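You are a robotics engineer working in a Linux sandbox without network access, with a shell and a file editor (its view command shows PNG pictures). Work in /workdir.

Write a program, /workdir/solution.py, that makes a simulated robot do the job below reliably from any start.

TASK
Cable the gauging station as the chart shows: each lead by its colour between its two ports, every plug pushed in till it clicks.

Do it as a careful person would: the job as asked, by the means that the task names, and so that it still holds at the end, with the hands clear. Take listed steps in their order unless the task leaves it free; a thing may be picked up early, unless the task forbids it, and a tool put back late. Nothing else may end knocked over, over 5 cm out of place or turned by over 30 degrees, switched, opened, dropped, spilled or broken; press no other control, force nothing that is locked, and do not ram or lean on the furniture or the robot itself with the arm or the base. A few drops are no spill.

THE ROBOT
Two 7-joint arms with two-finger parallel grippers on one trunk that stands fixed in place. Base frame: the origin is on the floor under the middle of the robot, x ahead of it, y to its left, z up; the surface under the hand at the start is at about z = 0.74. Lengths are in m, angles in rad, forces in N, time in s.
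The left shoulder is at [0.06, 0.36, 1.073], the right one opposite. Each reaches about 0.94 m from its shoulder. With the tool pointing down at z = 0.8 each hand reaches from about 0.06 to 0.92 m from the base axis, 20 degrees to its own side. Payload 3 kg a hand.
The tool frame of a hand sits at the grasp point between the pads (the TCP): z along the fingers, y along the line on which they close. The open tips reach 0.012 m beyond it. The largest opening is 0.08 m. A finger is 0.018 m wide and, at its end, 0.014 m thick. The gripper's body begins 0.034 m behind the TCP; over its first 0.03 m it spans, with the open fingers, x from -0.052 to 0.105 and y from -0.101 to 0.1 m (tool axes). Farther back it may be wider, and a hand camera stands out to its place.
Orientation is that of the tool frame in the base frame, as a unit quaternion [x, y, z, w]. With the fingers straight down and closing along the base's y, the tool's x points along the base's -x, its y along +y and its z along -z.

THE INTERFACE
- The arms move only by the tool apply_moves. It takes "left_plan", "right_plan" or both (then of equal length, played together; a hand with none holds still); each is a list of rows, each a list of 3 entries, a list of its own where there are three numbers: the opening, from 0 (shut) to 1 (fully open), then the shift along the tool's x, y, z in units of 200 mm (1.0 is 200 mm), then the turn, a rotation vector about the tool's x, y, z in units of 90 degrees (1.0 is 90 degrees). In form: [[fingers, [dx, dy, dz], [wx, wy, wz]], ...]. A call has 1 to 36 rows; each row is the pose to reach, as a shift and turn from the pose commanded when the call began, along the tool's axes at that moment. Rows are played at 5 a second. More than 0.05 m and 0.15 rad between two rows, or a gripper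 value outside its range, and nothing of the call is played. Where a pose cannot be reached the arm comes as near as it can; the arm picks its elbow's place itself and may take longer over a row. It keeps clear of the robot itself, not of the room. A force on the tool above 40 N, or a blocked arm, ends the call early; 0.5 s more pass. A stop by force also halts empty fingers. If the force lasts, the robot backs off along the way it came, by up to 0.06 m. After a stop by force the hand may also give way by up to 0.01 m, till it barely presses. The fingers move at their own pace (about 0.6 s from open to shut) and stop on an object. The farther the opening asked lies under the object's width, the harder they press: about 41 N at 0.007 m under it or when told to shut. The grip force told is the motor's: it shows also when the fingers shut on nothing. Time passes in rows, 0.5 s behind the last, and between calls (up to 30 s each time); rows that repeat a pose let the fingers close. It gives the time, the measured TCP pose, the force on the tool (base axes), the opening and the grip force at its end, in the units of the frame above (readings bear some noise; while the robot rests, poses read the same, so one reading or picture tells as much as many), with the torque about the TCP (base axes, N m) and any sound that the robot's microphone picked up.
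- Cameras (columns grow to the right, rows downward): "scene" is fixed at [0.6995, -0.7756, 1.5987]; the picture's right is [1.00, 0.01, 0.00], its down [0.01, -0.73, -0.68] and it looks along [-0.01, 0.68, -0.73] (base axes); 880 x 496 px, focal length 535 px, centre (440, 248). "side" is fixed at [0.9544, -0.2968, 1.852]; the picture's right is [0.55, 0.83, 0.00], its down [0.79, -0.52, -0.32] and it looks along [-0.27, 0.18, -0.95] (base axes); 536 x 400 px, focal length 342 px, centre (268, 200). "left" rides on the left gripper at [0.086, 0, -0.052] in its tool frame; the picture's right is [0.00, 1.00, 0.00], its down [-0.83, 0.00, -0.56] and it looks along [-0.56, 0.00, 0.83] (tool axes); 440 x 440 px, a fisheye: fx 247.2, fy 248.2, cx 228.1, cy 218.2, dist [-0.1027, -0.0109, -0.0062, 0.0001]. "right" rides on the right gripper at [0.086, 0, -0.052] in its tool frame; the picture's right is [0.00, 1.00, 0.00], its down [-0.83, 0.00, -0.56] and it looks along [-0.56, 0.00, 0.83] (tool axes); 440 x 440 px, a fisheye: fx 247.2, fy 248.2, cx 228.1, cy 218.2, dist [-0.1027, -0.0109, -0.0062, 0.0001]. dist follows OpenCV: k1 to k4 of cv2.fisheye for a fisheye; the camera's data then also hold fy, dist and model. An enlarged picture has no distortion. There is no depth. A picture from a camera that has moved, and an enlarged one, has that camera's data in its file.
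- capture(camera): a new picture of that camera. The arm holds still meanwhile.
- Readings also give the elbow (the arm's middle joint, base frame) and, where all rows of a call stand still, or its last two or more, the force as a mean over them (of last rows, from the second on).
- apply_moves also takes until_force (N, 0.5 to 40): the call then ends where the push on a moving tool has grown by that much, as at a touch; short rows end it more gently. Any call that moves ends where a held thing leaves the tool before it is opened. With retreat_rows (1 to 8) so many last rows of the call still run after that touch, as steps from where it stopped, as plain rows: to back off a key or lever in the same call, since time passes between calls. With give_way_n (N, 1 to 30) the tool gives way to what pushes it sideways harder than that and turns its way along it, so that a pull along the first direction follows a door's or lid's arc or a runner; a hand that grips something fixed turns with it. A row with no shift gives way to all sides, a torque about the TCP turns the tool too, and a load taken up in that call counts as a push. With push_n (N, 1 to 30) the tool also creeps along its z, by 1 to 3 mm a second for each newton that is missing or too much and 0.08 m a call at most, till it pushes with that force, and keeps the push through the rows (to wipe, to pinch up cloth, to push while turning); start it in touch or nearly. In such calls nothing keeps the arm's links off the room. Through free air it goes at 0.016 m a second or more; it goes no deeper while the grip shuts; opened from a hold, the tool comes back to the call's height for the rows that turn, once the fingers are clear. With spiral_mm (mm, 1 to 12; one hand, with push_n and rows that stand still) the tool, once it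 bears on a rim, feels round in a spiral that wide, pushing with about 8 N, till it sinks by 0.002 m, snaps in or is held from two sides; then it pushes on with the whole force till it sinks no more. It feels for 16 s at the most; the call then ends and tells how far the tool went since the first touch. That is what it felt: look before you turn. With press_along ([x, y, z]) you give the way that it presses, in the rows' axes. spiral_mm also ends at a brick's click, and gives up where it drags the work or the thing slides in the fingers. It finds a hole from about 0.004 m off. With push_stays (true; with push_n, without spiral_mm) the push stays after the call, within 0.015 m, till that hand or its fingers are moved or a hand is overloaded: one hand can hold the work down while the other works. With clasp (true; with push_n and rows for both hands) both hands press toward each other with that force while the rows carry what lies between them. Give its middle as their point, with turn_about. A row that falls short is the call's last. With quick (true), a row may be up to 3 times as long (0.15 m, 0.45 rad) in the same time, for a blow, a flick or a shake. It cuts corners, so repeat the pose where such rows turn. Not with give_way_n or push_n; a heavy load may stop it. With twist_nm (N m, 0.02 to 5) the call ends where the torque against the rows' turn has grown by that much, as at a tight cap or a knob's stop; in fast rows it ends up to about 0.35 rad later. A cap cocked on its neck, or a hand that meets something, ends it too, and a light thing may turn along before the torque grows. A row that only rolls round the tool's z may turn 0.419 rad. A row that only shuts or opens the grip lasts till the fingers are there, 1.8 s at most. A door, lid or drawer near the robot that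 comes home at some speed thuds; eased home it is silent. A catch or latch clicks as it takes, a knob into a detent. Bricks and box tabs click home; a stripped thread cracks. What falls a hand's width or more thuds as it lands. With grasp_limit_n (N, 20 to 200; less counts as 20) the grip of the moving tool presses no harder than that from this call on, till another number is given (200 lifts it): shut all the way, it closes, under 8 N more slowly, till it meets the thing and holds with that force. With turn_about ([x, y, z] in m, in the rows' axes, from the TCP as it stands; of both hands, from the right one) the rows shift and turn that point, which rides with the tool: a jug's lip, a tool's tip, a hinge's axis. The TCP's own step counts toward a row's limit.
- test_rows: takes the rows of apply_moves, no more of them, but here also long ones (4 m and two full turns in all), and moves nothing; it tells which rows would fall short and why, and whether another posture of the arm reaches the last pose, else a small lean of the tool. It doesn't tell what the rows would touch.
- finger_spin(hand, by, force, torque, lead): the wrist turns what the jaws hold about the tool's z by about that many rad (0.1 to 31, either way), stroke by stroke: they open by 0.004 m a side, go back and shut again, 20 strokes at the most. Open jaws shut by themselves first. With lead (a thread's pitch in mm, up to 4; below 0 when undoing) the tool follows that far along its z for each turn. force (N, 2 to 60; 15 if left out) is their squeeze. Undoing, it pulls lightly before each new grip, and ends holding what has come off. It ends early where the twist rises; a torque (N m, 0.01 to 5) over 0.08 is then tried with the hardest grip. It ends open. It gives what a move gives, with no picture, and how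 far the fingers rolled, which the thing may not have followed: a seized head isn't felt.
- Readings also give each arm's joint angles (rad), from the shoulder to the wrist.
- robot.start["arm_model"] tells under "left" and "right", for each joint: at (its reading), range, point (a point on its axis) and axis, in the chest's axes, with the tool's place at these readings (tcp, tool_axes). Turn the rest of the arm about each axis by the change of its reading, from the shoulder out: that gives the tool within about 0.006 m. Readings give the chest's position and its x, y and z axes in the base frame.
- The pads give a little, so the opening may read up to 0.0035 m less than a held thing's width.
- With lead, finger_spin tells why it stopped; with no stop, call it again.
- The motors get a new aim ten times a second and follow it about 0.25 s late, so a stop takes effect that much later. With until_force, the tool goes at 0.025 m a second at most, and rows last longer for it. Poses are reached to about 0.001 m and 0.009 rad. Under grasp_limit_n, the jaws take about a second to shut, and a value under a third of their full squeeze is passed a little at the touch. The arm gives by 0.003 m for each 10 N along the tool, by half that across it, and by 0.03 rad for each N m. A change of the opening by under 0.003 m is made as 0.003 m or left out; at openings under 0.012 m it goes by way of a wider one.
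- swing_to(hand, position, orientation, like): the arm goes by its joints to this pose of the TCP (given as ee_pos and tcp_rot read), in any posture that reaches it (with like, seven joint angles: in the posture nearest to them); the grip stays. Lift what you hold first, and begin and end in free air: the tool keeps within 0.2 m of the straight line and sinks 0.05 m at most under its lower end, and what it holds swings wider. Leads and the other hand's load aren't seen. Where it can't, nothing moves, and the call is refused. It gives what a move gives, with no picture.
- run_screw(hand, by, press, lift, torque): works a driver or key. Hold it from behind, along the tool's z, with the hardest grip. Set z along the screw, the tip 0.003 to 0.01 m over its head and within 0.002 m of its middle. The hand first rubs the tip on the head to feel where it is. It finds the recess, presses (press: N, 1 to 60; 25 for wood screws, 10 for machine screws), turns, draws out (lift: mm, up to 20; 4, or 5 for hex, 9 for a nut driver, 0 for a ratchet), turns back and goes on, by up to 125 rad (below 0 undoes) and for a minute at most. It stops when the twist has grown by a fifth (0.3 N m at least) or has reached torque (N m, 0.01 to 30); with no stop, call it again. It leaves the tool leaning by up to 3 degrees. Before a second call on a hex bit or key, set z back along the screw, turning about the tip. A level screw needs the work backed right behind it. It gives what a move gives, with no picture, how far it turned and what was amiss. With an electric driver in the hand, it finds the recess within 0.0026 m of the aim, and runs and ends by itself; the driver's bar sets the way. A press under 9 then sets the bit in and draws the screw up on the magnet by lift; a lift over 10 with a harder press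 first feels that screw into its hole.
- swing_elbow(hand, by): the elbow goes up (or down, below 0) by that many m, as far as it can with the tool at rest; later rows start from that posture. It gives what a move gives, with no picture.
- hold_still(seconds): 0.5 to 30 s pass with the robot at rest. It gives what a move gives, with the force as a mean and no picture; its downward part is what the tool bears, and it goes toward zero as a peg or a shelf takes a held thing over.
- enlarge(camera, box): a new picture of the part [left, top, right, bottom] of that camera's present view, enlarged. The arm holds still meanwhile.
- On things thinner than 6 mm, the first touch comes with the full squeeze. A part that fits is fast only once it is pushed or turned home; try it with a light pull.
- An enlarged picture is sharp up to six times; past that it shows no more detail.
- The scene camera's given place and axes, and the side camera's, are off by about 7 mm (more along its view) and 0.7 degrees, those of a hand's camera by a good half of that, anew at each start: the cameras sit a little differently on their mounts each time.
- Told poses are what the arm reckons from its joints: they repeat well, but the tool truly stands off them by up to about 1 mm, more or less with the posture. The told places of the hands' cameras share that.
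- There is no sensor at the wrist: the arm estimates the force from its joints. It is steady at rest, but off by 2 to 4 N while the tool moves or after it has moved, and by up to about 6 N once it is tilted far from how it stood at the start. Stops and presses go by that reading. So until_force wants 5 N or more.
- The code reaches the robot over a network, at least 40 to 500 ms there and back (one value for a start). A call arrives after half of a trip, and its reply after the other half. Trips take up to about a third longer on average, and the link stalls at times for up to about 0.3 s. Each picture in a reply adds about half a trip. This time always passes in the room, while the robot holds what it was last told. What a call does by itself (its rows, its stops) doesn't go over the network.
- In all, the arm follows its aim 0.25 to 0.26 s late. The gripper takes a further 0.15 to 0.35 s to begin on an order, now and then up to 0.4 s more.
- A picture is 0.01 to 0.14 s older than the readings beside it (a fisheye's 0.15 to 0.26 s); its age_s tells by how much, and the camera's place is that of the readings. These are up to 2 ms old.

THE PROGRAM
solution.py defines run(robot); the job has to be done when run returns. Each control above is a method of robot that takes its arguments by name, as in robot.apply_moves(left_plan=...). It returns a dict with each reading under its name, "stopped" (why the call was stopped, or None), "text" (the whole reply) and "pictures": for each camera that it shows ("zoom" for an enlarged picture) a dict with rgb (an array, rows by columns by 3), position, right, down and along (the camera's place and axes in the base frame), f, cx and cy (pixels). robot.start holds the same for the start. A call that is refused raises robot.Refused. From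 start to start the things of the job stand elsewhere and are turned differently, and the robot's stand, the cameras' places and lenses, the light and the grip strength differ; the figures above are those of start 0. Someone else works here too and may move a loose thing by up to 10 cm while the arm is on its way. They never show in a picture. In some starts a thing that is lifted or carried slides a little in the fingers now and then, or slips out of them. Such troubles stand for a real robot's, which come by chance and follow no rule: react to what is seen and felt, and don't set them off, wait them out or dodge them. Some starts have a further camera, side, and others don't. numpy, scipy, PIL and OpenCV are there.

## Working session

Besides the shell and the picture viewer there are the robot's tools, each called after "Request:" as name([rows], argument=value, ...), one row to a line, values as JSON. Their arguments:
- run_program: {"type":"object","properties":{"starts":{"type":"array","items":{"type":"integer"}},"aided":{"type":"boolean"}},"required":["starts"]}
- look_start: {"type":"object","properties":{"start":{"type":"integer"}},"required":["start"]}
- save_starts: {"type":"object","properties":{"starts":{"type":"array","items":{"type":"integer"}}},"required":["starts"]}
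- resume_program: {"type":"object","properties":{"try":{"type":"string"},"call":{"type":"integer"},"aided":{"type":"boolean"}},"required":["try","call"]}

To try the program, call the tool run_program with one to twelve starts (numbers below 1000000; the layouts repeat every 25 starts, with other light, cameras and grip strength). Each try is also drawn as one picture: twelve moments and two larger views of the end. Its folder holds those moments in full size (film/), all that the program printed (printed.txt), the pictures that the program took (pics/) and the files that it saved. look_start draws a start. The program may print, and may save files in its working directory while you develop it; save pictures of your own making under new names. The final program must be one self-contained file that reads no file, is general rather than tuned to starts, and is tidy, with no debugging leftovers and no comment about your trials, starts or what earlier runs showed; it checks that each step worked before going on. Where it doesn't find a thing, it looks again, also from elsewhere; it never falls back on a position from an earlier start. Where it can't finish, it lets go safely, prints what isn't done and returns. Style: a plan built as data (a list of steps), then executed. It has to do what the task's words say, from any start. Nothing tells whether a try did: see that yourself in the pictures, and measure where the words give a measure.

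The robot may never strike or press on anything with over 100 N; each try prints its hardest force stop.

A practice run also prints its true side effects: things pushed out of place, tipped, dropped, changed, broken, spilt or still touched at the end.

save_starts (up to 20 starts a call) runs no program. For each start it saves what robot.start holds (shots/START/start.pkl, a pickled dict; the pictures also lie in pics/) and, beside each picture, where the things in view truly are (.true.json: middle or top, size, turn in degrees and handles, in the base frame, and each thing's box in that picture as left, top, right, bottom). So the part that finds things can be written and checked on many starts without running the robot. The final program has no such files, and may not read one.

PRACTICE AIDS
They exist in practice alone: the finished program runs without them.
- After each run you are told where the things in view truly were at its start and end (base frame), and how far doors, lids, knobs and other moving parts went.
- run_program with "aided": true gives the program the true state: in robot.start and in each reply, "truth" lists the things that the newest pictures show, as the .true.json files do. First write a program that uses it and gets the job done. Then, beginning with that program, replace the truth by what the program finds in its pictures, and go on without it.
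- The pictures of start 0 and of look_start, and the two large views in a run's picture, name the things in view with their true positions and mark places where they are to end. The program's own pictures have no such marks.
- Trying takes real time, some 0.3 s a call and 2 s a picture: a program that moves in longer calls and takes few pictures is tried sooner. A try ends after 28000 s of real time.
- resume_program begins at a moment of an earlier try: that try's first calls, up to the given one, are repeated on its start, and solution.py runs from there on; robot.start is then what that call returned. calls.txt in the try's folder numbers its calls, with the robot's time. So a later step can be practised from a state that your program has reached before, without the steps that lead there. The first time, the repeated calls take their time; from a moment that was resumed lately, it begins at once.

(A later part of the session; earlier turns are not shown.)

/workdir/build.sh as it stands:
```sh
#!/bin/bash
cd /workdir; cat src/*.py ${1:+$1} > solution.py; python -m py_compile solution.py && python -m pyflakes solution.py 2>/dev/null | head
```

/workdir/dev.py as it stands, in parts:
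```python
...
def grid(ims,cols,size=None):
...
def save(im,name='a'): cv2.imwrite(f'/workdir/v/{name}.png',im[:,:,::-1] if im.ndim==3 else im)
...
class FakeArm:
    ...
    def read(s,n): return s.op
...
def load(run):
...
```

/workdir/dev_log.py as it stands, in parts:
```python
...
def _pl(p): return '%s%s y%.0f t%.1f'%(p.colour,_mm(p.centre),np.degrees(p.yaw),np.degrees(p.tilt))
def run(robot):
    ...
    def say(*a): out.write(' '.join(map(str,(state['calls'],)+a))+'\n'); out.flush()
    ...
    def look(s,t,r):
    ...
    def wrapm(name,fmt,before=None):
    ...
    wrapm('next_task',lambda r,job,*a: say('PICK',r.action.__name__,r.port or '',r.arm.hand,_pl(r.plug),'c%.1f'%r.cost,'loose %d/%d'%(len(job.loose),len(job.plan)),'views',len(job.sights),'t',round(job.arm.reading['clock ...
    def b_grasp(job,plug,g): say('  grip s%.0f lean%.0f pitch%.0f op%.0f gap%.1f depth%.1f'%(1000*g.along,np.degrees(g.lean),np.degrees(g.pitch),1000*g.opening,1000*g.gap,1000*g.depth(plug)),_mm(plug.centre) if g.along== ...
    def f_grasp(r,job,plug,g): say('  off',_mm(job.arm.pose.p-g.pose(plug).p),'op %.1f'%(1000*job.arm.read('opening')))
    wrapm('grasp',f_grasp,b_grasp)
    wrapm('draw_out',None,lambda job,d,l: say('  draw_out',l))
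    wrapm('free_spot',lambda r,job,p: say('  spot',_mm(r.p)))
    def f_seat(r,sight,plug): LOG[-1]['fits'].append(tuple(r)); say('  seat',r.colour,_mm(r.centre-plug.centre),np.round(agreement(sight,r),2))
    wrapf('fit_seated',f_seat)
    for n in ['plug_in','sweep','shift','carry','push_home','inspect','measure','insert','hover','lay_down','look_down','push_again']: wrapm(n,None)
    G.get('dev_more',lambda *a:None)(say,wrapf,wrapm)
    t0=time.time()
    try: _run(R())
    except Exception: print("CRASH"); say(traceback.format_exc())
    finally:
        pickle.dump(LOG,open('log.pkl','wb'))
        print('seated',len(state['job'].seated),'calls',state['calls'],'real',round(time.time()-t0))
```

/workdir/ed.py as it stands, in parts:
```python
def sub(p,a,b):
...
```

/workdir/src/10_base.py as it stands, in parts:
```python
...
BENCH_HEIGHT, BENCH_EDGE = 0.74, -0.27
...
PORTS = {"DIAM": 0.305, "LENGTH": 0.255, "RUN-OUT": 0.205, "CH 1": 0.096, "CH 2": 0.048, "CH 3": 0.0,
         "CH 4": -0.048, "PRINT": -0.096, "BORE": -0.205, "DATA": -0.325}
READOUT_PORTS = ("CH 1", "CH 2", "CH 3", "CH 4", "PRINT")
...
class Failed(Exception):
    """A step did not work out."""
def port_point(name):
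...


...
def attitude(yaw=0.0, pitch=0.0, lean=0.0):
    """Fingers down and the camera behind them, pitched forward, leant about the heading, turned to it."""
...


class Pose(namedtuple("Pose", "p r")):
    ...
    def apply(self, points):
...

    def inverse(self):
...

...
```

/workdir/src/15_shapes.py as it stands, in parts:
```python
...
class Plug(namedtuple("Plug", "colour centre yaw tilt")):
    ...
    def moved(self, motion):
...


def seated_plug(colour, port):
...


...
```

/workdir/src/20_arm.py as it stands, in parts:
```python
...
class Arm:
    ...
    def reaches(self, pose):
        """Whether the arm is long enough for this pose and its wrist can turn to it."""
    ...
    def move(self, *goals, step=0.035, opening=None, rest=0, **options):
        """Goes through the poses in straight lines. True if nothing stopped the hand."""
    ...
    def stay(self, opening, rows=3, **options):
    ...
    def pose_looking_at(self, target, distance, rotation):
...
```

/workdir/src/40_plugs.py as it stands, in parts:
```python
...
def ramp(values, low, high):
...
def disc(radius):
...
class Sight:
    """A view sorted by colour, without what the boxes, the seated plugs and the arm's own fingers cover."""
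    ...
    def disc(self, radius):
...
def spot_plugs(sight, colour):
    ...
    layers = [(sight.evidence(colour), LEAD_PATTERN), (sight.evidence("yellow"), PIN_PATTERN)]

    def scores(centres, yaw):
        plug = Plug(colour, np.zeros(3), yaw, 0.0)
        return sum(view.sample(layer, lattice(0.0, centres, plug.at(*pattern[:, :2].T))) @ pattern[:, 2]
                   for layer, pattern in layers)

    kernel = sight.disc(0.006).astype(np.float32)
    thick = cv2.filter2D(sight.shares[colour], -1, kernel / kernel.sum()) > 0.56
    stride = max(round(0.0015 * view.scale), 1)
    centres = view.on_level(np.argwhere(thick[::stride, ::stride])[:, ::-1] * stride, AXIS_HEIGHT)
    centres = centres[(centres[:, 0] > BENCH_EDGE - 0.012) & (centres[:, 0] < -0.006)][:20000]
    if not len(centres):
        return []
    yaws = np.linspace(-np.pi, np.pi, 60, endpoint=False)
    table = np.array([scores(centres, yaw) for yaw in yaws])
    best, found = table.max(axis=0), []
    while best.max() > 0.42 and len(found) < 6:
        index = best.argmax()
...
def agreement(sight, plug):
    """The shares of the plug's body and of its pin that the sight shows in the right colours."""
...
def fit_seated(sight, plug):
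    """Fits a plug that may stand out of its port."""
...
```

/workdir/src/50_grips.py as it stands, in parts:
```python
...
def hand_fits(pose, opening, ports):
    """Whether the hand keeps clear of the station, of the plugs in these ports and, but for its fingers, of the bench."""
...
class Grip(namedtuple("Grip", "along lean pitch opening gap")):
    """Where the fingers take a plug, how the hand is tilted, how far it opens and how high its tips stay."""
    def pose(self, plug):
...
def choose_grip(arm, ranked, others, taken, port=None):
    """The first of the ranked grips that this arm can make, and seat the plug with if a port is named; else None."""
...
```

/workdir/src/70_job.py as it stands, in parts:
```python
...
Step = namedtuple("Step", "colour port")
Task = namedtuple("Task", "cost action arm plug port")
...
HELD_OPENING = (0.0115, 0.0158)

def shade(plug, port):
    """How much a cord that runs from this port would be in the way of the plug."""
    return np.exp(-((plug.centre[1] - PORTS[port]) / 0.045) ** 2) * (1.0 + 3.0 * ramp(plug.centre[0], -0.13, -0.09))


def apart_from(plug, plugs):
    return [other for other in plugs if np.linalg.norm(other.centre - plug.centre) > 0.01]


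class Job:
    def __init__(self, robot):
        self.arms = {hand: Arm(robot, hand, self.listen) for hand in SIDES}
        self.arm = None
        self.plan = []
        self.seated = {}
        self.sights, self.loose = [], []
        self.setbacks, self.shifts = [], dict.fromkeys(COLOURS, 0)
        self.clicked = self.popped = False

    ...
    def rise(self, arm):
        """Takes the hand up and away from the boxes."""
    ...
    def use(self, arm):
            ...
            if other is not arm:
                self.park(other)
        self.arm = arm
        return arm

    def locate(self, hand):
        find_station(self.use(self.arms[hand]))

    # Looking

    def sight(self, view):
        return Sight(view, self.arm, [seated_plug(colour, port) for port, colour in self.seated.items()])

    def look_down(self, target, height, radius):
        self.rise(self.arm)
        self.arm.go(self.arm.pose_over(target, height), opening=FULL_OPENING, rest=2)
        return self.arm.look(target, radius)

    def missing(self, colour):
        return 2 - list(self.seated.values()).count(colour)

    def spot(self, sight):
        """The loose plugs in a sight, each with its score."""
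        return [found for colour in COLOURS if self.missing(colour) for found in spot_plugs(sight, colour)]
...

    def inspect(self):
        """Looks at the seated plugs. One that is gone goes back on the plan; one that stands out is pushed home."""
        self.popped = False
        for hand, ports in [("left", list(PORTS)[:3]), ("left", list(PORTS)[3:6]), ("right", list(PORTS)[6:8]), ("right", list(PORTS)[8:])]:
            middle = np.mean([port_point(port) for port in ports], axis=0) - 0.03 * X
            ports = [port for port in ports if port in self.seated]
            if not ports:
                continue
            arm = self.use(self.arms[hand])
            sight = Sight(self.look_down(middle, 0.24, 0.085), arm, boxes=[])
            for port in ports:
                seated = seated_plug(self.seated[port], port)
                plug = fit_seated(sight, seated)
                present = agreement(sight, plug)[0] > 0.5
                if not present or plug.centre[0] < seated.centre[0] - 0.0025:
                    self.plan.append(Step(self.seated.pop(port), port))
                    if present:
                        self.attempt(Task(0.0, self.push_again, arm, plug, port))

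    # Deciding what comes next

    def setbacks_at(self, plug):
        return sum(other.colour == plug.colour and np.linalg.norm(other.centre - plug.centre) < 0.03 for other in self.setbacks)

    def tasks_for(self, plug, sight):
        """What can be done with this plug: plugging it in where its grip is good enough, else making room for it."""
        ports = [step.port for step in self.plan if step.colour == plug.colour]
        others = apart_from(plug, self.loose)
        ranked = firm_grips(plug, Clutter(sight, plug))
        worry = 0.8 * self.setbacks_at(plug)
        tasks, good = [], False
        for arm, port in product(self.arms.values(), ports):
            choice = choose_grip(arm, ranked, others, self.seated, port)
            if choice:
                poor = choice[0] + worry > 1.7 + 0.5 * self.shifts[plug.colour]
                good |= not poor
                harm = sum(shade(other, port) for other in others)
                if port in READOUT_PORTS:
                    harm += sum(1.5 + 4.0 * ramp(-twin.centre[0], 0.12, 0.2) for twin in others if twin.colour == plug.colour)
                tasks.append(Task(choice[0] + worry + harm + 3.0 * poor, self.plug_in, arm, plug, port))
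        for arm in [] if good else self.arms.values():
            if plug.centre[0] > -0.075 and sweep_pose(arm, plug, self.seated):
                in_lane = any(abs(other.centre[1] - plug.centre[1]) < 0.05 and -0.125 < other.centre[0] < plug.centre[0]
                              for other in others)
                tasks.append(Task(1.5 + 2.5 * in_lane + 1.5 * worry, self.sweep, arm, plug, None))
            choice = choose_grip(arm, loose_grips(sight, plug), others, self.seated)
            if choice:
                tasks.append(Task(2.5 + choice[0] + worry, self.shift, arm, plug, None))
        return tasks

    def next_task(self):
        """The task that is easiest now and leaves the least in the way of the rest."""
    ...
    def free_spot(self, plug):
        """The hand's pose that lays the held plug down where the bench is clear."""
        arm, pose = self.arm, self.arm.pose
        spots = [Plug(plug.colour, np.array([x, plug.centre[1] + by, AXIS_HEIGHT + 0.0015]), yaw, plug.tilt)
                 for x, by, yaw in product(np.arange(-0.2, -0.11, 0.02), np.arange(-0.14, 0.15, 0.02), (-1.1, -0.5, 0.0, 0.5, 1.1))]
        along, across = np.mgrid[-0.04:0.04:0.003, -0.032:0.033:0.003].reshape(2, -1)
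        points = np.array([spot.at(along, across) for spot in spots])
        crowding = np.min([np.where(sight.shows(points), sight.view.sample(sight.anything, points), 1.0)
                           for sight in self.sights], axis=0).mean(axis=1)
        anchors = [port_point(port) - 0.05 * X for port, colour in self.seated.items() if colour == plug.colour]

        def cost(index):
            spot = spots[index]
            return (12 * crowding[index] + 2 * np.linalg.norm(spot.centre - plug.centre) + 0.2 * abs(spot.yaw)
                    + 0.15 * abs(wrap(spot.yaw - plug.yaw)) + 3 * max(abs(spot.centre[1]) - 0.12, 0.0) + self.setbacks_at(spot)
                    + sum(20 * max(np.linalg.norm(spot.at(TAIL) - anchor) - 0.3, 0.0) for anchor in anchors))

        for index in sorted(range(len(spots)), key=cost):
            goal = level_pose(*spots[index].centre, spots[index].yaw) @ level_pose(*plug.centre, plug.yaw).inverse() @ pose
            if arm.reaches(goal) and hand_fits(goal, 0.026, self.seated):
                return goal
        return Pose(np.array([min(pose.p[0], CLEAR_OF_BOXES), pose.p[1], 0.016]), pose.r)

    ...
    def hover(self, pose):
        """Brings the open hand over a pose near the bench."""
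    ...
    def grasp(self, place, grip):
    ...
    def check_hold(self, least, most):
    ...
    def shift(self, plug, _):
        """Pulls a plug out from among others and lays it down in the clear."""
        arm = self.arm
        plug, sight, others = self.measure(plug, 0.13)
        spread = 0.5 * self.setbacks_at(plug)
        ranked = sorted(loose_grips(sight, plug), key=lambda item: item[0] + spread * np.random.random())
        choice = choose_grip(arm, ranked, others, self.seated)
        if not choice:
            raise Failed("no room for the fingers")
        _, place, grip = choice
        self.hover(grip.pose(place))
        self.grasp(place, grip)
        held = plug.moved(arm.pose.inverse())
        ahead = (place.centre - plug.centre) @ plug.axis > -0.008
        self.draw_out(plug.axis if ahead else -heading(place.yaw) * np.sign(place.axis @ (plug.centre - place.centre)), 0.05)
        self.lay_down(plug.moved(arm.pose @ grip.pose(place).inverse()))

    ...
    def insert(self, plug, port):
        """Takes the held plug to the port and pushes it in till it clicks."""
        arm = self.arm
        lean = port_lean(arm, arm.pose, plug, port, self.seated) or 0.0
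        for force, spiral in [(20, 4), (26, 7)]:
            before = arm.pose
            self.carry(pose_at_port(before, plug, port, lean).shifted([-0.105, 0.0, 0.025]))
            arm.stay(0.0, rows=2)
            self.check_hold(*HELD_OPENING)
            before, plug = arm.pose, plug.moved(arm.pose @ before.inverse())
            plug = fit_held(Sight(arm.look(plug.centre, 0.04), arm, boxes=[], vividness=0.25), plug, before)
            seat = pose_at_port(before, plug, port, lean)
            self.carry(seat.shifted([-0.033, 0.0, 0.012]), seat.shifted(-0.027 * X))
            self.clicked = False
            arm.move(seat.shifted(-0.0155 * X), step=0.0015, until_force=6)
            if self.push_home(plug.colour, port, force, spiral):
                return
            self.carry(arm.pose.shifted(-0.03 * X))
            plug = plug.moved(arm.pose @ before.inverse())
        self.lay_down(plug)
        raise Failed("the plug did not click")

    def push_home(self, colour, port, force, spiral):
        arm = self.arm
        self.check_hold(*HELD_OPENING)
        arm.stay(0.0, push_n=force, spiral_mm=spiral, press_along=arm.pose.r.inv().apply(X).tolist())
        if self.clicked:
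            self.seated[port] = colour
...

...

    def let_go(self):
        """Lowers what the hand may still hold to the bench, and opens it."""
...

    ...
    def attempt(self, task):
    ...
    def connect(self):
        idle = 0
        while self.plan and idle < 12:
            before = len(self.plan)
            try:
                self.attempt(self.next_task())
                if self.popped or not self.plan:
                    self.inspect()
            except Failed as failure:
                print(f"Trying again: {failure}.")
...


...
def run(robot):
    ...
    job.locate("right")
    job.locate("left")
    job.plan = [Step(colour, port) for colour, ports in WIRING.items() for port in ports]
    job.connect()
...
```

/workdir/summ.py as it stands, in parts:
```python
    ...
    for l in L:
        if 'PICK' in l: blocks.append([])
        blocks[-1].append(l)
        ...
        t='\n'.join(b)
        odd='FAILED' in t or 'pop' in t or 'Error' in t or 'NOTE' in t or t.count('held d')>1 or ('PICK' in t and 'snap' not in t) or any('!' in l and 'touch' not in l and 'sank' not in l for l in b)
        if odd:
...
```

View /workdir/v/a.png

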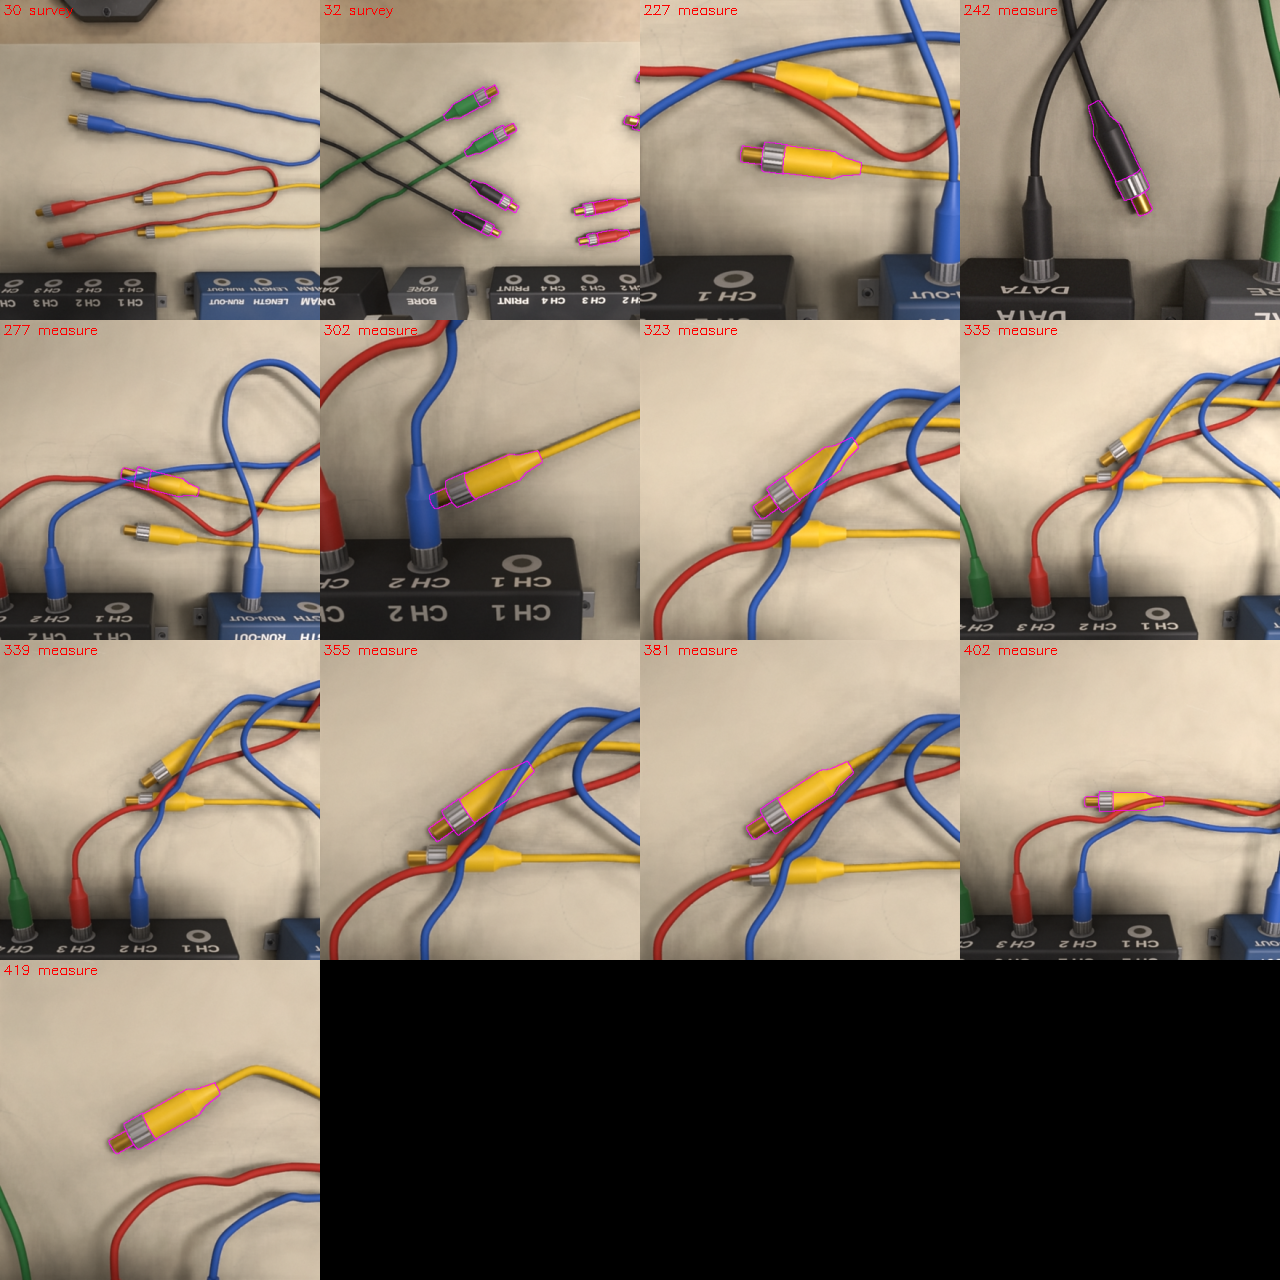

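```bash
cd /workdir && python - <<'E'
import json,glob
names=set()
for f in glob.glob('shots/*/pics/*.true.json'):
    for t in json.load(open(f))['things']: names.add(t['name'])
print(names)
E
cat > t7.py <<'E'
from dev import *
ims=[]
for s in range(25):
    im=cv2.imread(f'shots/{s}/pics/'+[f for f in __import__('os').listdir(f'shots/{s}/pics') if f.endswith('scene.png')][0])[:,:,::-1]
    ims.append(im)
save(grid(ims,5,(352,198)))
E
python t7.py; ls shots/3/pics
```

```text
{'red plug', 'blue plug', 'red lead', 'black lead', 'green plug', 'cable chart', 'yellow lead', 'yellow plug', 'green lead', 'black plug', 'blue lead'}
000_left.json
000_left.png
000_left.true.json
000_right.json
000_right.png
000_right.true.json
000_scene.json
000_scene.png
000_scene.true.json
000_side.json
000_side.png
000_side.true.json
```

View /workdir/v/a.png

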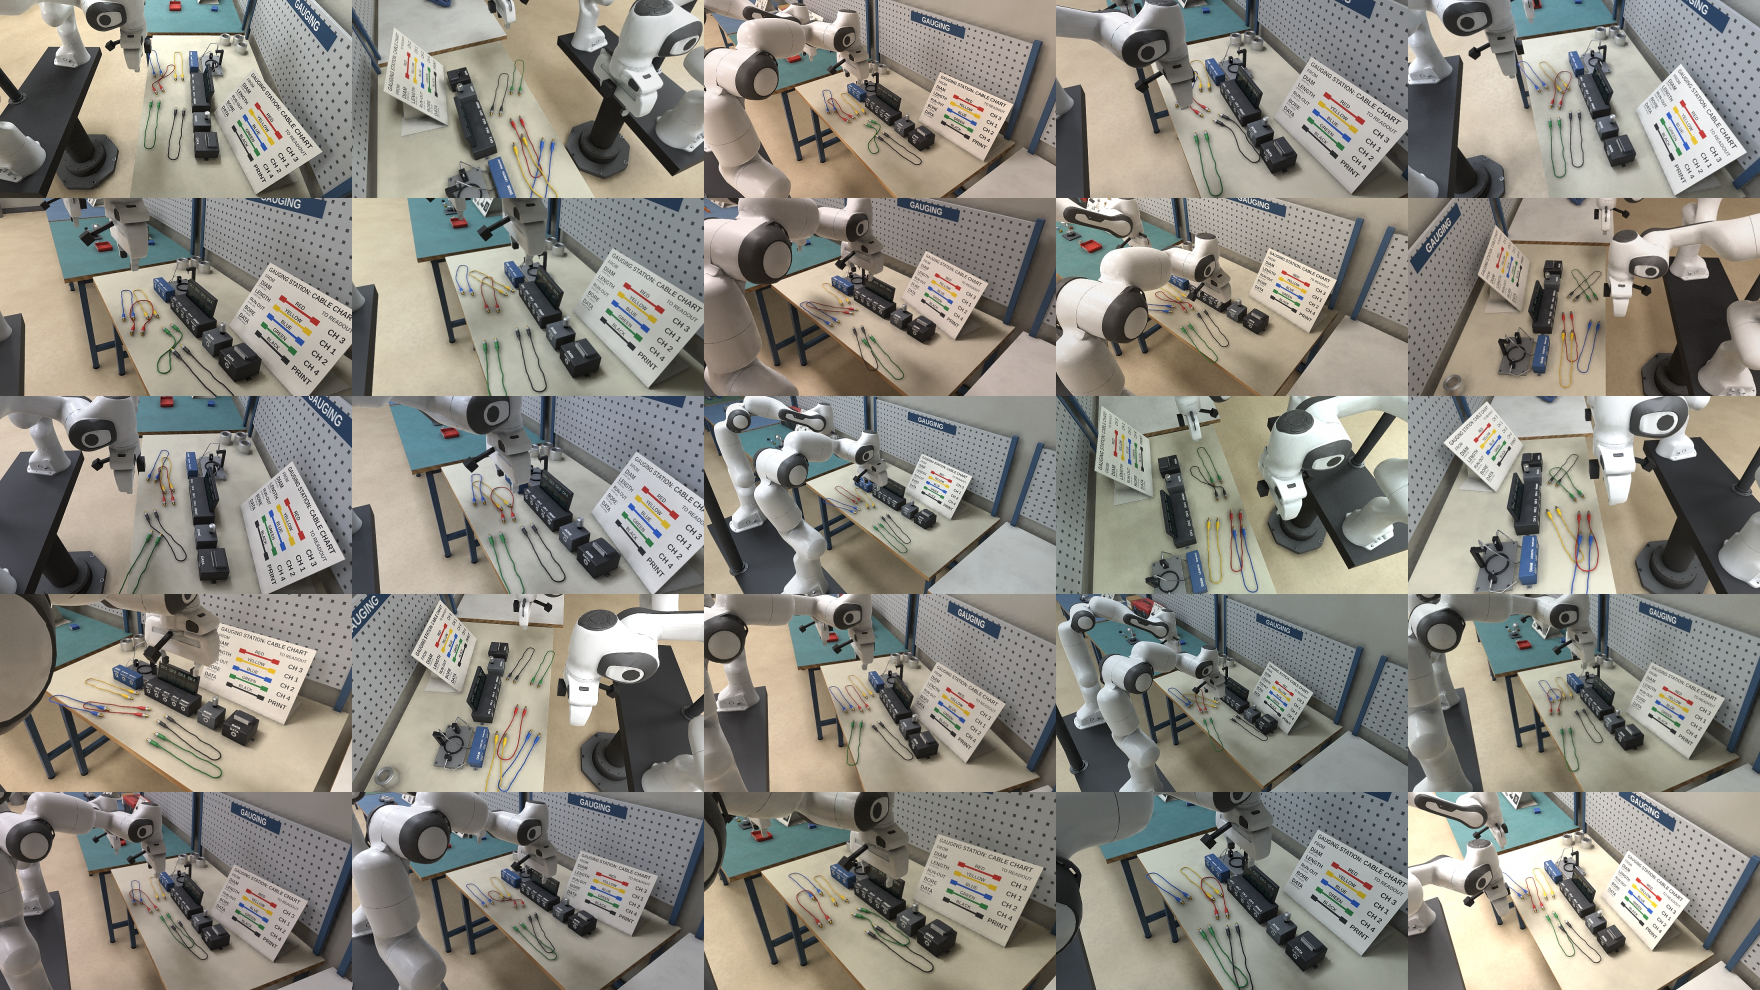

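```bash
cd /workdir && python - <<'E'
import json,glob,numpy as np
for s in range(25):
    for f in glob.glob(f'shots/{s}/pics/*.true.json'):
        t=[t for t in json.load(open(f))['things'] if t['name']=='cable chart']
        if t: t=t[0]; print(s,{k:v for k,v in t.items() if k not in('name','box')}) if s<2 else print(s,t.get('centre'),t.get('turn'),end='; '); break
E
python - <<'E'
import sys; sys.path.insert(0,'/workdir')
from ed import sub
print(open('/workdir/ed.py').read())
E
```

```text
13 [1.026, -0.308, 0.873] None; def sub(p,a,b):
    s=open(p).read(); assert s.count(a)==1,(p,a,s.count(a)); open(p,'w').write(s.replace(a,b))
```

```bash
cd /workdir && python - <<'E'
from ed import sub
p='src/40_plugs.py'
sub(p,'''    thick = cv2.filter2D(sight.shares[colour], -1, kernel / kernel.sum()) > 0.56
    stride = max(round(0.0015 * view.scale), 1)
''','''    thick = cv2.dilate(cv2.filter2D(sight.shares[colour], -1, kernel / kernel.sum()), sight.disc(0.006)) > 0.56
    stride = max(round(0.0018 * view.scale), 1)
''')
p='src/70_job.py'
sub(p,'''def shade(plug, port):
    """How much a cord that runs from this port would be in the way of the plug."""
    return np.exp(-((plug.centre[1] - PORTS[port]) / 0.045) ** 2) * (1.0 + 3.0 * ramp(plug.centre[0], -0.13, -0.09))
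''','''def shade(plug, port):
    """How much a cord that runs from this port would be in the way of the plug."""
    return np.exp(-((plug.centre[1] - PORTS[port]) / 0.045) ** 2) * (1.0 + 3.0 * ramp(plug.centre[0], -0.13, -0.09))


def fenced_in(plug, ends):
    """How surely a cord between two ends, given by their y, would run over the plug or shut it in."""
    beyond = max(min(ends) - plug.centre[1], plug.centre[1] - max(ends))
    return ramp(beyond, 0.02, -0.02) * ramp(plug.centre[0], -0.17, -0.11)
''')
sub(p,'''                harm = sum(shade(other, port) for other in others)
                if port in READOUT_PORTS:
                    harm += sum(1.5 + 4.0 * ramp(-twin.centre[0], 0.12, 0.2) for twin in others if twin.colour == plug.colour)
                tasks.append(Task(choice[0] + worry + harm + 3.0 * poor, self.plug_in, arm, plug, port))
''','''                tasks.append(Task(choice[0] + worry + self.harm(plug, port) + 3.0 * poor, self.plug_in, arm, plug, port))
''')
sub(p,'''    def tasks_for(self, plug, sight):
''','''    def harm(self, plug, port):
        """How much this plug, once in the port, would hinder the rest. An inner port pushes its twin to the edge."""
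        others = apart_from(plug, self.loose)
        twins = [other for other in others if other.colour == plug.colour]
        ends = [PORTS[name] for name, colour in self.seated.items() if colour == plug.colour]
        ends += [PORTS[port]] + [twin.centre[1] for twin in twins]
        return (sum(shade(other, port) + 1.5 * fenced_in(other, ends) * (other.colour != plug.colour) for other in others)
                + sum(1.5 + 4.0 * ramp(twin.centre[0], -0.12, -0.2) for twin in twins if port in READOUT_PORTS))

    def tasks_for(self, plug, sight):
''')
sub(p,"            if arm.reaches(goal) and hand_fits(goal, 0.026, self.seated):\n                return goal\n","            if goal.p[0] > BENCH_EDGE + 0.03 and arm.reaches(goal) and hand_fits(goal, 0.026, self.seated):\n                return goal\n")
sub(p,"        held = plug.moved(arm.pose.inverse())\n        ahead","        ahead")
sub(p,"        held = plug.moved(arm.pose.inverse())\n        grasped","        grasped")
s=open(p).read()
a=s.index('    def inspect(self):'); b=s.index('    # Deciding what comes next')
s=s[:a]+'''    def inspect(self):
        """Looks at the seated plugs. One that is gone goes back on the plan; one that stands out is pushed home."""
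        self.popped = False
        standing_out = []
        for hand, first, last in [("left", 0, 3), ("left", 3, 6), ("right", 6, 8), ("right", 8, 10)]:
            ports = list(PORTS)[first:last]
            if self.seated.keys().isdisjoint(ports):
                continue
            middle = np.mean([port_point(port) for port in ports], axis=0) - 0.03 * X
            arm = self.use(self.arms[hand])
            sight = Sight(self.look_down(middle, 0.24, 0.085), arm, boxes=[])
            for port in filter(self.seated.get, ports):
                seated = seated_plug(self.seated[port], port)
                plug = fit_seated(sight, seated)
                out = seated.centre[0] - plug.centre[0]
                if agreement(sight, plug)[0] < 0.35:
                    self.plan.append(Step(self.seated.pop(port), port))
                elif out > 0.0003 + 0.001 * self.pushes[port]:
                    standing_out.append((plug, port))
        self.doubtful = [port for _, port in standing_out]
        for plug, port in standing_out:
            self.pushes[port] += 1
            self.attempt(Task(0.0, self.push_again, self.arm, plug, port))

'''+s[b:]
a=s.index('    def push_home(self'); b=s.index('    def let_go(self')
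s=s[:a]+'''    def push_home(self, force, spiral):
        self.check_hold(*HELD_OPENING)
        self.arm.stay(0.0, push_n=force, spiral_mm=spiral, press_along=self.arm.pose.r.inv().apply(X).tolist())

    def push_again(self, plug, port):
        """Takes a plug that a tug on its cord has drawn out a little, and pushes it home."""
        grips = [(0.0, plug, Grip(-0.008, lean, 0.0, 0.026, 0.0)) for lean in np.radians([0, 5, -5, 10, -10, 14, -14])]
        for arm in sorted(self.arms.values(), key=lambda arm: -arm.side * (PORTS[port] + 0.02)):
            choice = choose_grip(arm, grips, [], self.seated.keys() - {port})
            if choice:
                self.rise(self.use(arm))
                self.hover(choice[2].pose(plug))
                self.grasp(plug, choice[2])
                self.push_home(24, 1)
                self.let_go()
                return
        raise Failed("the port is out of reach")

'''+s[b:]
open(p,'w').write(s)
sub(p,'''            if self.push_home(plug.colour, port, force, spiral):
                return
''','''            self.push_home(force, spiral)
            if self.clicked:
                self.seated[port] = plug.colour
                self.plan.remove(Step(plug.colour, port))
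                self.doubtful = list(self.seated)
                arm.stay(0.026)
                return
''')
sub(p,'''                self.push_home(24, 1)
                self.let_go()
''','''                self.push_home(24, 1)
                arm.stay(0.026)
''')
sub(p,'''        self.seated = {}
''','''        self.seated, self.doubtful, self.pushes = {}, [], dict.fromkeys(PORTS, 0)
''')
sub(p,'''        while self.plan and idle < 12:
            before = len(self.plan)
            try:
                self.attempt(self.next_task())
                if self.popped or not self.plan:
                    self.inspect()
''','''        while (self.plan or self.doubtful) and idle < 14:
            before = len(self.plan)
            try:
                if self.popped or not self.plan:
                    self.inspect()
                else:
                    self.attempt(self.next_task())
''')
sub(p,'''    job.locate("left")
''','''    job.read_chart()
    job.locate("left")
''')
sub(p,'''    # Looking
''','''    # Looking

    def read_chart(self):
        arm = self.arm
        for target, distance, yaw, pitch in [([0.24, -0.3, 0.14], 0.46, -0.1, 0.55), ([0.24, -0.3, 0.14], 0.44, -0.35, 0.6)]:
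            arm.move(arm.pose_looking_at(np.array(target), distance, attitude(yaw, pitch)), rest=2)
            arm.look(np.array(target), 0.25)
''')
sub('dev_log.py',"    def f_seat(r,sight,plug)","    wrapm('push_again',None,lambda job,p,port: say('PUSH_AGAIN',port,_pl(p)))\n    def f_seat(r,sight,plug)")
sub('dev_log.py',",'look_down','push_again']",",'look_down']")
sub('summ.py',"if 'PICK' in l: blocks","if 'PICK' in l or 'PUSH_' in l: blocks")
sub('summ.py',"odd='FAILED' in t","odd='PUSH_' in t or 'FAILED' in t")
E
cat t6.py; time python t6.py 014
```

```text
# spotting statistics against truth over logged surveys
from dev import *
T={};F={};edges=[]
for r in sys.argv[1:]:
  for d in sorted(glob.glob(f'runs/{r}*')):
    L=load(d[5:]); n=0
    for e in L:
        if e['tag'] not in('survey','measure') or not e['truth']: continue
        n+=1
        if n%3: continue
        s=sight_of(e); st=Pose(e['station'][0],Rotation.from_quat(e['station'][1])).inverse(); tr=e['truth']; tr=tr['things'] if isinstance(tr,dict) else tr
        for c in COLOURS:
            tp=[st.apply(t['centre']) for t in tr if t['name']==c+' plug']; tp=[p for p in tp if 0<p[2]<0.025]
            fd=spot_plugs(s,c)
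            for p in tp:
                px=s.view.project(p); m=0.035*s.view.scale
                if px.min()>m and px.max()<440-m and s.shows(p[None,None])[0,0]:
                    sc=max([a for a,q in fd if np.linalg.norm((q.centre-p)[:2])<0.008],default=0); T.setdefault(c,[]).append(sc)
                    if sc<0.55: print('weak',d[5:],e['call'],c,np.round(p,3),round(sc,2))
            for a,q in fd:
                if all(np.linalg.norm((q.centre-p)[:2])>0.012 for p in tp) and 20<s.view.project(q.centre).min() and s.view.project(q.centre).max()<420: F.setdefault(c,[]).append((round(float(a),2),d[9:],e['call']))
for c in T: print(c,len(T[c]),np.round(np.percentile(T[c],[0,10,50]),2),'false',len(F.get(c,[])),sorted(F.get(c,[]))[::-1][:3])
weak 014_start6 282 yellow [-0.174  0.122  0.008] 0
weak 014_start6 346 blue [-0.027  0.222  0.008] 0.53
red 20 [0.66 0.92 0.99] false 1 [(0.61, 'start10', 34)]
black 18 [0.83 0.85 0.89] false 0 []
yellow 40 [0.   0.65 0.82] false 2 [(0.55, 'start6', 346), (0.44, 'start11', 153)]
blue 27 [0.53 0.75 0.96] false 0 []
green 17 [0.8  0.87 0.98] false 0 []
real	0m22.793s
user	0m22.901s
sys	0m0.108s
```

```bash
cd /workdir && ./build.sh dev_log.py
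```

```text
(no output)
```

Request:
run_program(starts=[12,13,14,16,17,18], aided=true)

```text
start 12: the program ran to its end; ended at 856 s after 363 calls; force stops 0; side effects: none; picture: runs/015_start12/film.png
truly, at the start (base frame, m): red lead middle [0.658, 0.22, 0.743]; red plug middle [0.637, 0.07, 0.747], turned -2.0 degrees; red plug middle [0.679, 0.07, 0.747], turned -2.0 degrees; yellow lead middle [0.734, 0.1, 0.743]; yellow plug middle [0.668, -0.031, 0.747], turned -30.0 degrees; yellow plug middle [0.705, -0.05, 0.747], turned -30.0 degrees; blue lead middle [0.535, 0.141, 0.742]; blue plug middle [0.559, -0.008, 0.747], turned 16.0 degrees; blue plug middle [0.599, 0.004, 0.747], turned 15.0 degrees; green lead middle [0.568, -0.382, 0.743]; green plug middle [0.565, -0.231, 0.747], turned -9.0 degrees; green plug middle [0.606, -0.236, 0.747], turned -9.0 degrees; black lead middle [0.646, -0.345, 0.743]; black plug middle [0.66, -0.194, 0.747], turned -16.0 degrees; black plug middle [0.701, -0.204, 0.747], turned -16.0 degrees
truly, at the end (base frame, m): red lead middle [0.669, 0.087, 0.763]; red plug middle [0.76, 0.235, 0.774], turned -22.0 degrees; red plug middle [0.76, -0.07, 0.774], turned 112.0 degrees; yellow lead middle [0.71, 0.138, 0.754]; yellow plug middle [0.76, 0.026, 0.774], turned -96.0 degrees; yellow plug middle [0.76, 0.185, 0.774], turned -85.0 degrees; blue lead middle [0.641, 0.075, 0.755]; blue plug middle [0.76, 0.136, 0.774], turned 9.0 degrees; blue plug middle [0.76, -0.022, 0.774], turned -90.0 degrees; green lead middle [0.663, -0.263, 0.768]; green plug middle [0.76, -0.275, 0.774], turned 162.0 degrees; green plug middle [0.76, -0.119, 0.774], turned -87.0 degrees; black lead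 middle [0.625, -0.278, 0.754]; black plug middle [0.76, -0.166, 0.773], turned 161.0 degrees; black plug middle [0.76, -0.394, 0.774], turned -92.0 degrees
seated 10 calls 363 real 429

start 13: the program ran to its end; ended at 794 s after 366 calls; force stops 0; side effects: none; picture: runs/015_start13/film.png
truly, at the start (base frame, m): red lead middle [0.616, 0.267, 0.744]; red plug middle [0.553, 0.129, 0.747], turned -22.0 degrees; red plug middle [0.595, 0.118, 0.747], turned -20.0 degrees; yellow lead middle [0.72, 0.282, 0.743]; yellow plug middle [0.668, 0.142, 0.747], turned -20.0 degrees; yellow plug middle [0.708, 0.13, 0.747], turned -20.0 degrees; blue lead middle [0.601, 0.357, 0.743]; blue plug middle [0.564, 0.212, 0.747], turned -11.0 degrees; blue plug middle [0.606, 0.205, 0.747], turned -13.0 degrees; green lead middle [0.628, -0.252, 0.743]; green plug middle [0.59, -0.106, 0.747], turned 4.0 degrees; green plug middle [0.632, -0.101, 0.747], turned -117.0 degrees; black lead middle [0.671, -0.133, 0.743]; black plug middle [0.591, -0.007, 0.747], turned -4.0 degrees; black plug middle [0.633, -0.009, 0.747], turned -4.0 degrees; cable chart middle [1.026, -0.308, 0.873], turned -93.0 degrees
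truly, at the end (base frame, m): red lead middle [0.652, 0.234, 0.767]; red plug middle [0.76, 0.385, 0.773], turned -2.0 degrees; red plug middle [0.76, 0.08, 0.773], turned -57.0 degrees; yellow lead middle [0.621, 0.231, 0.759]; yellow plug middle [0.76, 0.176, 0.774], turned 36.0 degrees; yellow plug middle [0.76, 0.335, 0.774], turned -89.0 degrees; blue lead middle [0.632, 0.22, 0.756]; blue plug middle [0.76, 0.285, 0.774], turned 7.0 degrees; blue plug middle [0.76, 0.128, 0.774], turned -98.0 degrees; green lead middle [0.626, -0.053, 0.755]; green plug middle [0.76, -0.125, 0.775], turned 20.0 degrees; green plug middle [0.76, 0.032, 0.774], turned -89.0 degrees; black lead middle [0.664, -0.107, 0.749]; black plug middle [0.76, -0.244, 0.774], turned -54.0 degrees; black plug middle [0.569, 0.055, 0.747], turned 0.0 degrees
seated 10 calls 366 real 452

start 14: the program ran to its end; ended at 927 s after 427 calls; force stops 0; side effects: none; picture: runs/015_start14/film.png
truly, at the start (base frame, m): red lead middle [0.6, 0.237, 0.746]; red plug middle [0.573, 0.091, 0.747], turned -7.0 degrees; red plug middle [0.615, 0.087, 0.747], turned -9.0 degrees; yellow lead middle [0.669, 0.192, 0.743]; yellow plug middle [0.701, 0.045, 0.747], turned 18.0 degrees; yellow plug middle [0.741, 0.059, 0.747], turned 16.0 degrees; blue lead middle [0.628, 0.348, 0.744]; blue plug middle [0.578, 0.205, 0.747], turned -14.0 degrees; blue plug middle [0.62, 0.198, 0.747], turned 58.0 degrees; green lead middle [0.678, -0.178, 0.748]; green plug middle [0.595, -0.054, 0.747], turned 21.0 degrees; green plug middle [0.633, -0.035, 0.747], turned 24.0 degrees; black lead middle [0.644, -0.29, 0.743]; black plug middle [0.696, -0.148, 0.747], turned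 -32.0 degrees; black plug middle [0.733, -0.168, 0.747], turned -37.0 degrees
truly, at the end (base frame, m): red lead middle [0.666, 0.182, 0.757]; red plug middle [0.76, 0.335, 0.774], turned 63.0 degrees; red plug middle [0.76, 0.03, 0.774], turned -113.0 degrees; yellow lead middle [0.628, 0.207, 0.756]; yellow plug middle [0.759, 0.284, 0.773], turned -70.0 degrees; yellow plug middle [0.76, 0.126, 0.774], turned -89.0 degrees; blue lead middle [0.633, 0.152, 0.756]; blue plug middle [0.76, 0.235, 0.774], turned -75.0 degrees; blue plug middle [0.76, 0.078, 0.774], turned 123.0 degrees; green lead middle [0.616, -0.106, 0.755]; green plug middle [0.76, -0.018, 0.774], turned 107.0 degrees; green plug middle [0.76, -0.175, 0.774], turned -93.0 degrees; black lead middle [0.64, -0.179, 0.758]; black plug middle [0.76, -0.295, 0.774], turned -145.0 degrees; black plug middle [0.76, -0.066, 0.774], turned -95.0 degrees
seated 10 calls 427 real 506

start 16: the program ran to its end; ended at 1020 s after 459 calls; force stops 0; side effects: none; picture: runs/015_start16/film.png
truly, at the start (base frame, m): red lead middle [0.68, 0.22, 0.744]; red plug middle [0.636, 0.077, 0.747], turned -12.0 degrees; red plug middle [0.677, 0.071, 0.747], turned -12.0 degrees; yellow lead middle [0.722, 0.379, 0.744]; yellow plug middle [0.704, 0.233, 0.747], turned -15.0 degrees; yellow plug middle [0.745, 0.225, 0.747], turned 1.0 degrees; blue lead middle [0.64, 0.344, 0.744]; blue plug middle [0.563, 0.212, 0.747], turned -29.0 degrees; blue plug middle [0.602, 0.199, 0.747], turned -26.0 degrees; green lead middle [0.553, -0.257, 0.743]; green plug middle [0.575, -0.107, 0.747], turned -19.0 degrees; green plug middle [0.615, -0.119, 0.747], turned -19.0 degrees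; black lead middle [0.678, -0.272, 0.743]; black plug middle [0.705, -0.124, 0.747], turned -21.0 degrees; black plug middle [0.745, -0.137, 0.747], turned -21.0 degrees
truly, at the end (base frame, m): red lead middle [0.685, 0.187, 0.757]; red plug middle [0.76, 0.335, 0.774], turned -53.0 degrees; red plug middle [0.76, 0.03, 0.773], turned 21.0 degrees; yellow lead middle [0.616, 0.2, 0.755]; yellow plug middle [0.76, 0.126, 0.774], turned 75.0 degrees; yellow plug middle [0.76, 0.285, 0.774], turned 88.0 degrees; blue lead middle [0.623, 0.153, 0.759]; blue plug middle [0.76, 0.235, 0.774], turned 14.0 degrees; blue plug middle [0.76, 0.078, 0.774], turned -17.0 degrees; green lead middle [0.626, -0.097, 0.755]; green plug middle [0.76, -0.175, 0.774], turned -128.0 degrees; green plug middle [0.76, -0.018, 0.774], turned 94.0 degrees; black lead middle [0.639, -0.179, 0.756]; black plug middle [0.76, -0.295, 0.774], turned -91.0 degrees; black plug middle [0.76, -0.066, 0.774], turned -91.0 degrees
seated 10 calls 459 real 538

start 17: the program ran to its end; ended at 722 s after 295 calls; force stops 0; side effects: none; picture: runs/015_start17/film.png
truly, at the start (base frame, m): red lead middle [0.651, 0.23, 0.743]; red plug middle [0.646, 0.079, 0.747], turned 3.0 degrees; red plug middle [0.687, 0.084, 0.747], turned 3.0 degrees; yellow lead middle [0.705, 0.345, 0.743]; yellow plug middle [0.706, 0.194, 0.747], turned 6.0 degrees; yellow plug middle [0.747, 0.2, 0.747], turned 6.0 degrees; blue lead middle [0.561, 0.249, 0.743]; blue plug middle [0.564, 0.098, 0.747], turned 6.0 degrees; blue plug middle [0.605, 0.105, 0.747], turned 6.0 degrees; green lead middle [0.541, -0.178, 0.743]; green plug middle [0.574, -0.03, 0.747], turned -24.0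 degrees; green plug middle [0.613, -0.045, 0.747], turned -25.0 degrees; black lead middle [0.726, -0.226, 0.743]; black plug middle [0.669, -0.086, 0.747], turned 11.0 degrees; black plug middle [0.71, -0.076, 0.747], turned 11.0 degrees
truly, at the end (base frame, m): red lead middle [0.635, 0.182, 0.759]; red plug middle [0.76, 0.03, 0.774], turned 142.0 degrees; red plug middle [0.76, 0.335, 0.774], turned -89.0 degrees; yellow lead middle [0.638, 0.208, 0.753]; yellow plug middle [0.76, 0.284, 0.773], turned -75.0 degrees; yellow plug middle [0.76, 0.126, 0.774], turned -80.0 degrees; blue lead middle [0.627, 0.16, 0.755]; blue plug middle [0.76, 0.235, 0.774], turned 58.0 degrees; blue plug middle [0.76, 0.078, 0.774], turned 89.0 degrees; green lead middle [0.626, -0.097, 0.755]; green plug middle [0.76, -0.175, 0.774], turned 106.0 degrees; green plug middle [0.76, -0.017, 0.774], turned 62.0 degrees; black lead middle [0.709, -0.231, 0.754]; black plug middle [0.76, -0.295, 0.774], turned -16.0 degrees; black plug middle [0.76, -0.066, 0.774], turned -88.0 degrees
seated 10 calls 295 real 355

start 18: the program ran to its end; ended at 881 s after 410 calls; force stops 0; side effects: none; picture: runs/015_start18/film.png
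truly, at the start (base frame, m): red lead middle [0.673, 0.117, 0.745]; red plug middle [0.598, -0.012, 0.747], turned -21.0 degrees; red plug middle [0.628, -0.026, 0.748], turned 65.0 degrees; yellow lead middle [0.65, 0.121, 0.745]; yellow plug middle [0.694, -0.029, 0.747], turned 23.0 degrees; yellow plug middle [0.733, 0.001, 0.747], turned 15.0 degrees; blue lead middle [0.572, 0.245, 0.743]; blue plug middle [0.559, 0.092, 0.747], turned -3.0 degrees; blue plug middle [0.586, 0.099, 0.748], turned 82.0 degrees; green lead middle [0.527, -0.265, 0.741]; green plug middle [0.557, -0.117, 0.747], turned 0.0 degrees; green plug middle [0.597, -0.131, 0.747], turned -67.0 degrees; black lead middle [0.745, -0.362, 0.743]; black plug middle [0.71, -0.215, 0.747], turned 3.0 degrees; black plug middle [0.752, -0.211, 0.747], turned 3.0 degrees
truly, at the end (base frame, m): red lead middle [0.617, 0.132, 0.746]; red plug middle [0.591, -0.013, 0.747], turned -4.0 degrees; red plug middle [0.613, -0.019, 0.747], turned 1.0 degrees; yellow lead middle [0.637, 0.113, 0.754]; yellow plug middle [0.76, 0.185, 0.774], turned -85.0 degrees; yellow plug middle [0.76, 0.026, 0.774], turned -91.0 degrees; blue lead middle [0.616, 0.063, 0.756]; blue plug middle [0.76, -0.022, 0.774], turned -92.0 degrees; blue plug middle [0.76, 0.135, 0.774], turned 12.0 degrees; green lead middle [0.626, -0.197, 0.754]; green plug middle [0.76, -0.275, 0.774], turned -112.0 degrees; green plug middle [0.76, -0.118, 0.773], turned -177.0 degrees; black lead middle [0.712, -0.448, 0.748]; black plug middle [0.76, -0.395, 0.774], turned -89.0 degrees; black plug middle [0.739, -0.279, 0.747], turned -8.0 degrees
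Not done: the red lead is not in DIAM.
Not done: the red lead is not in CH 3.
Not done: the black lead is not in PRINT.
seated 7 calls 410 real 430
```

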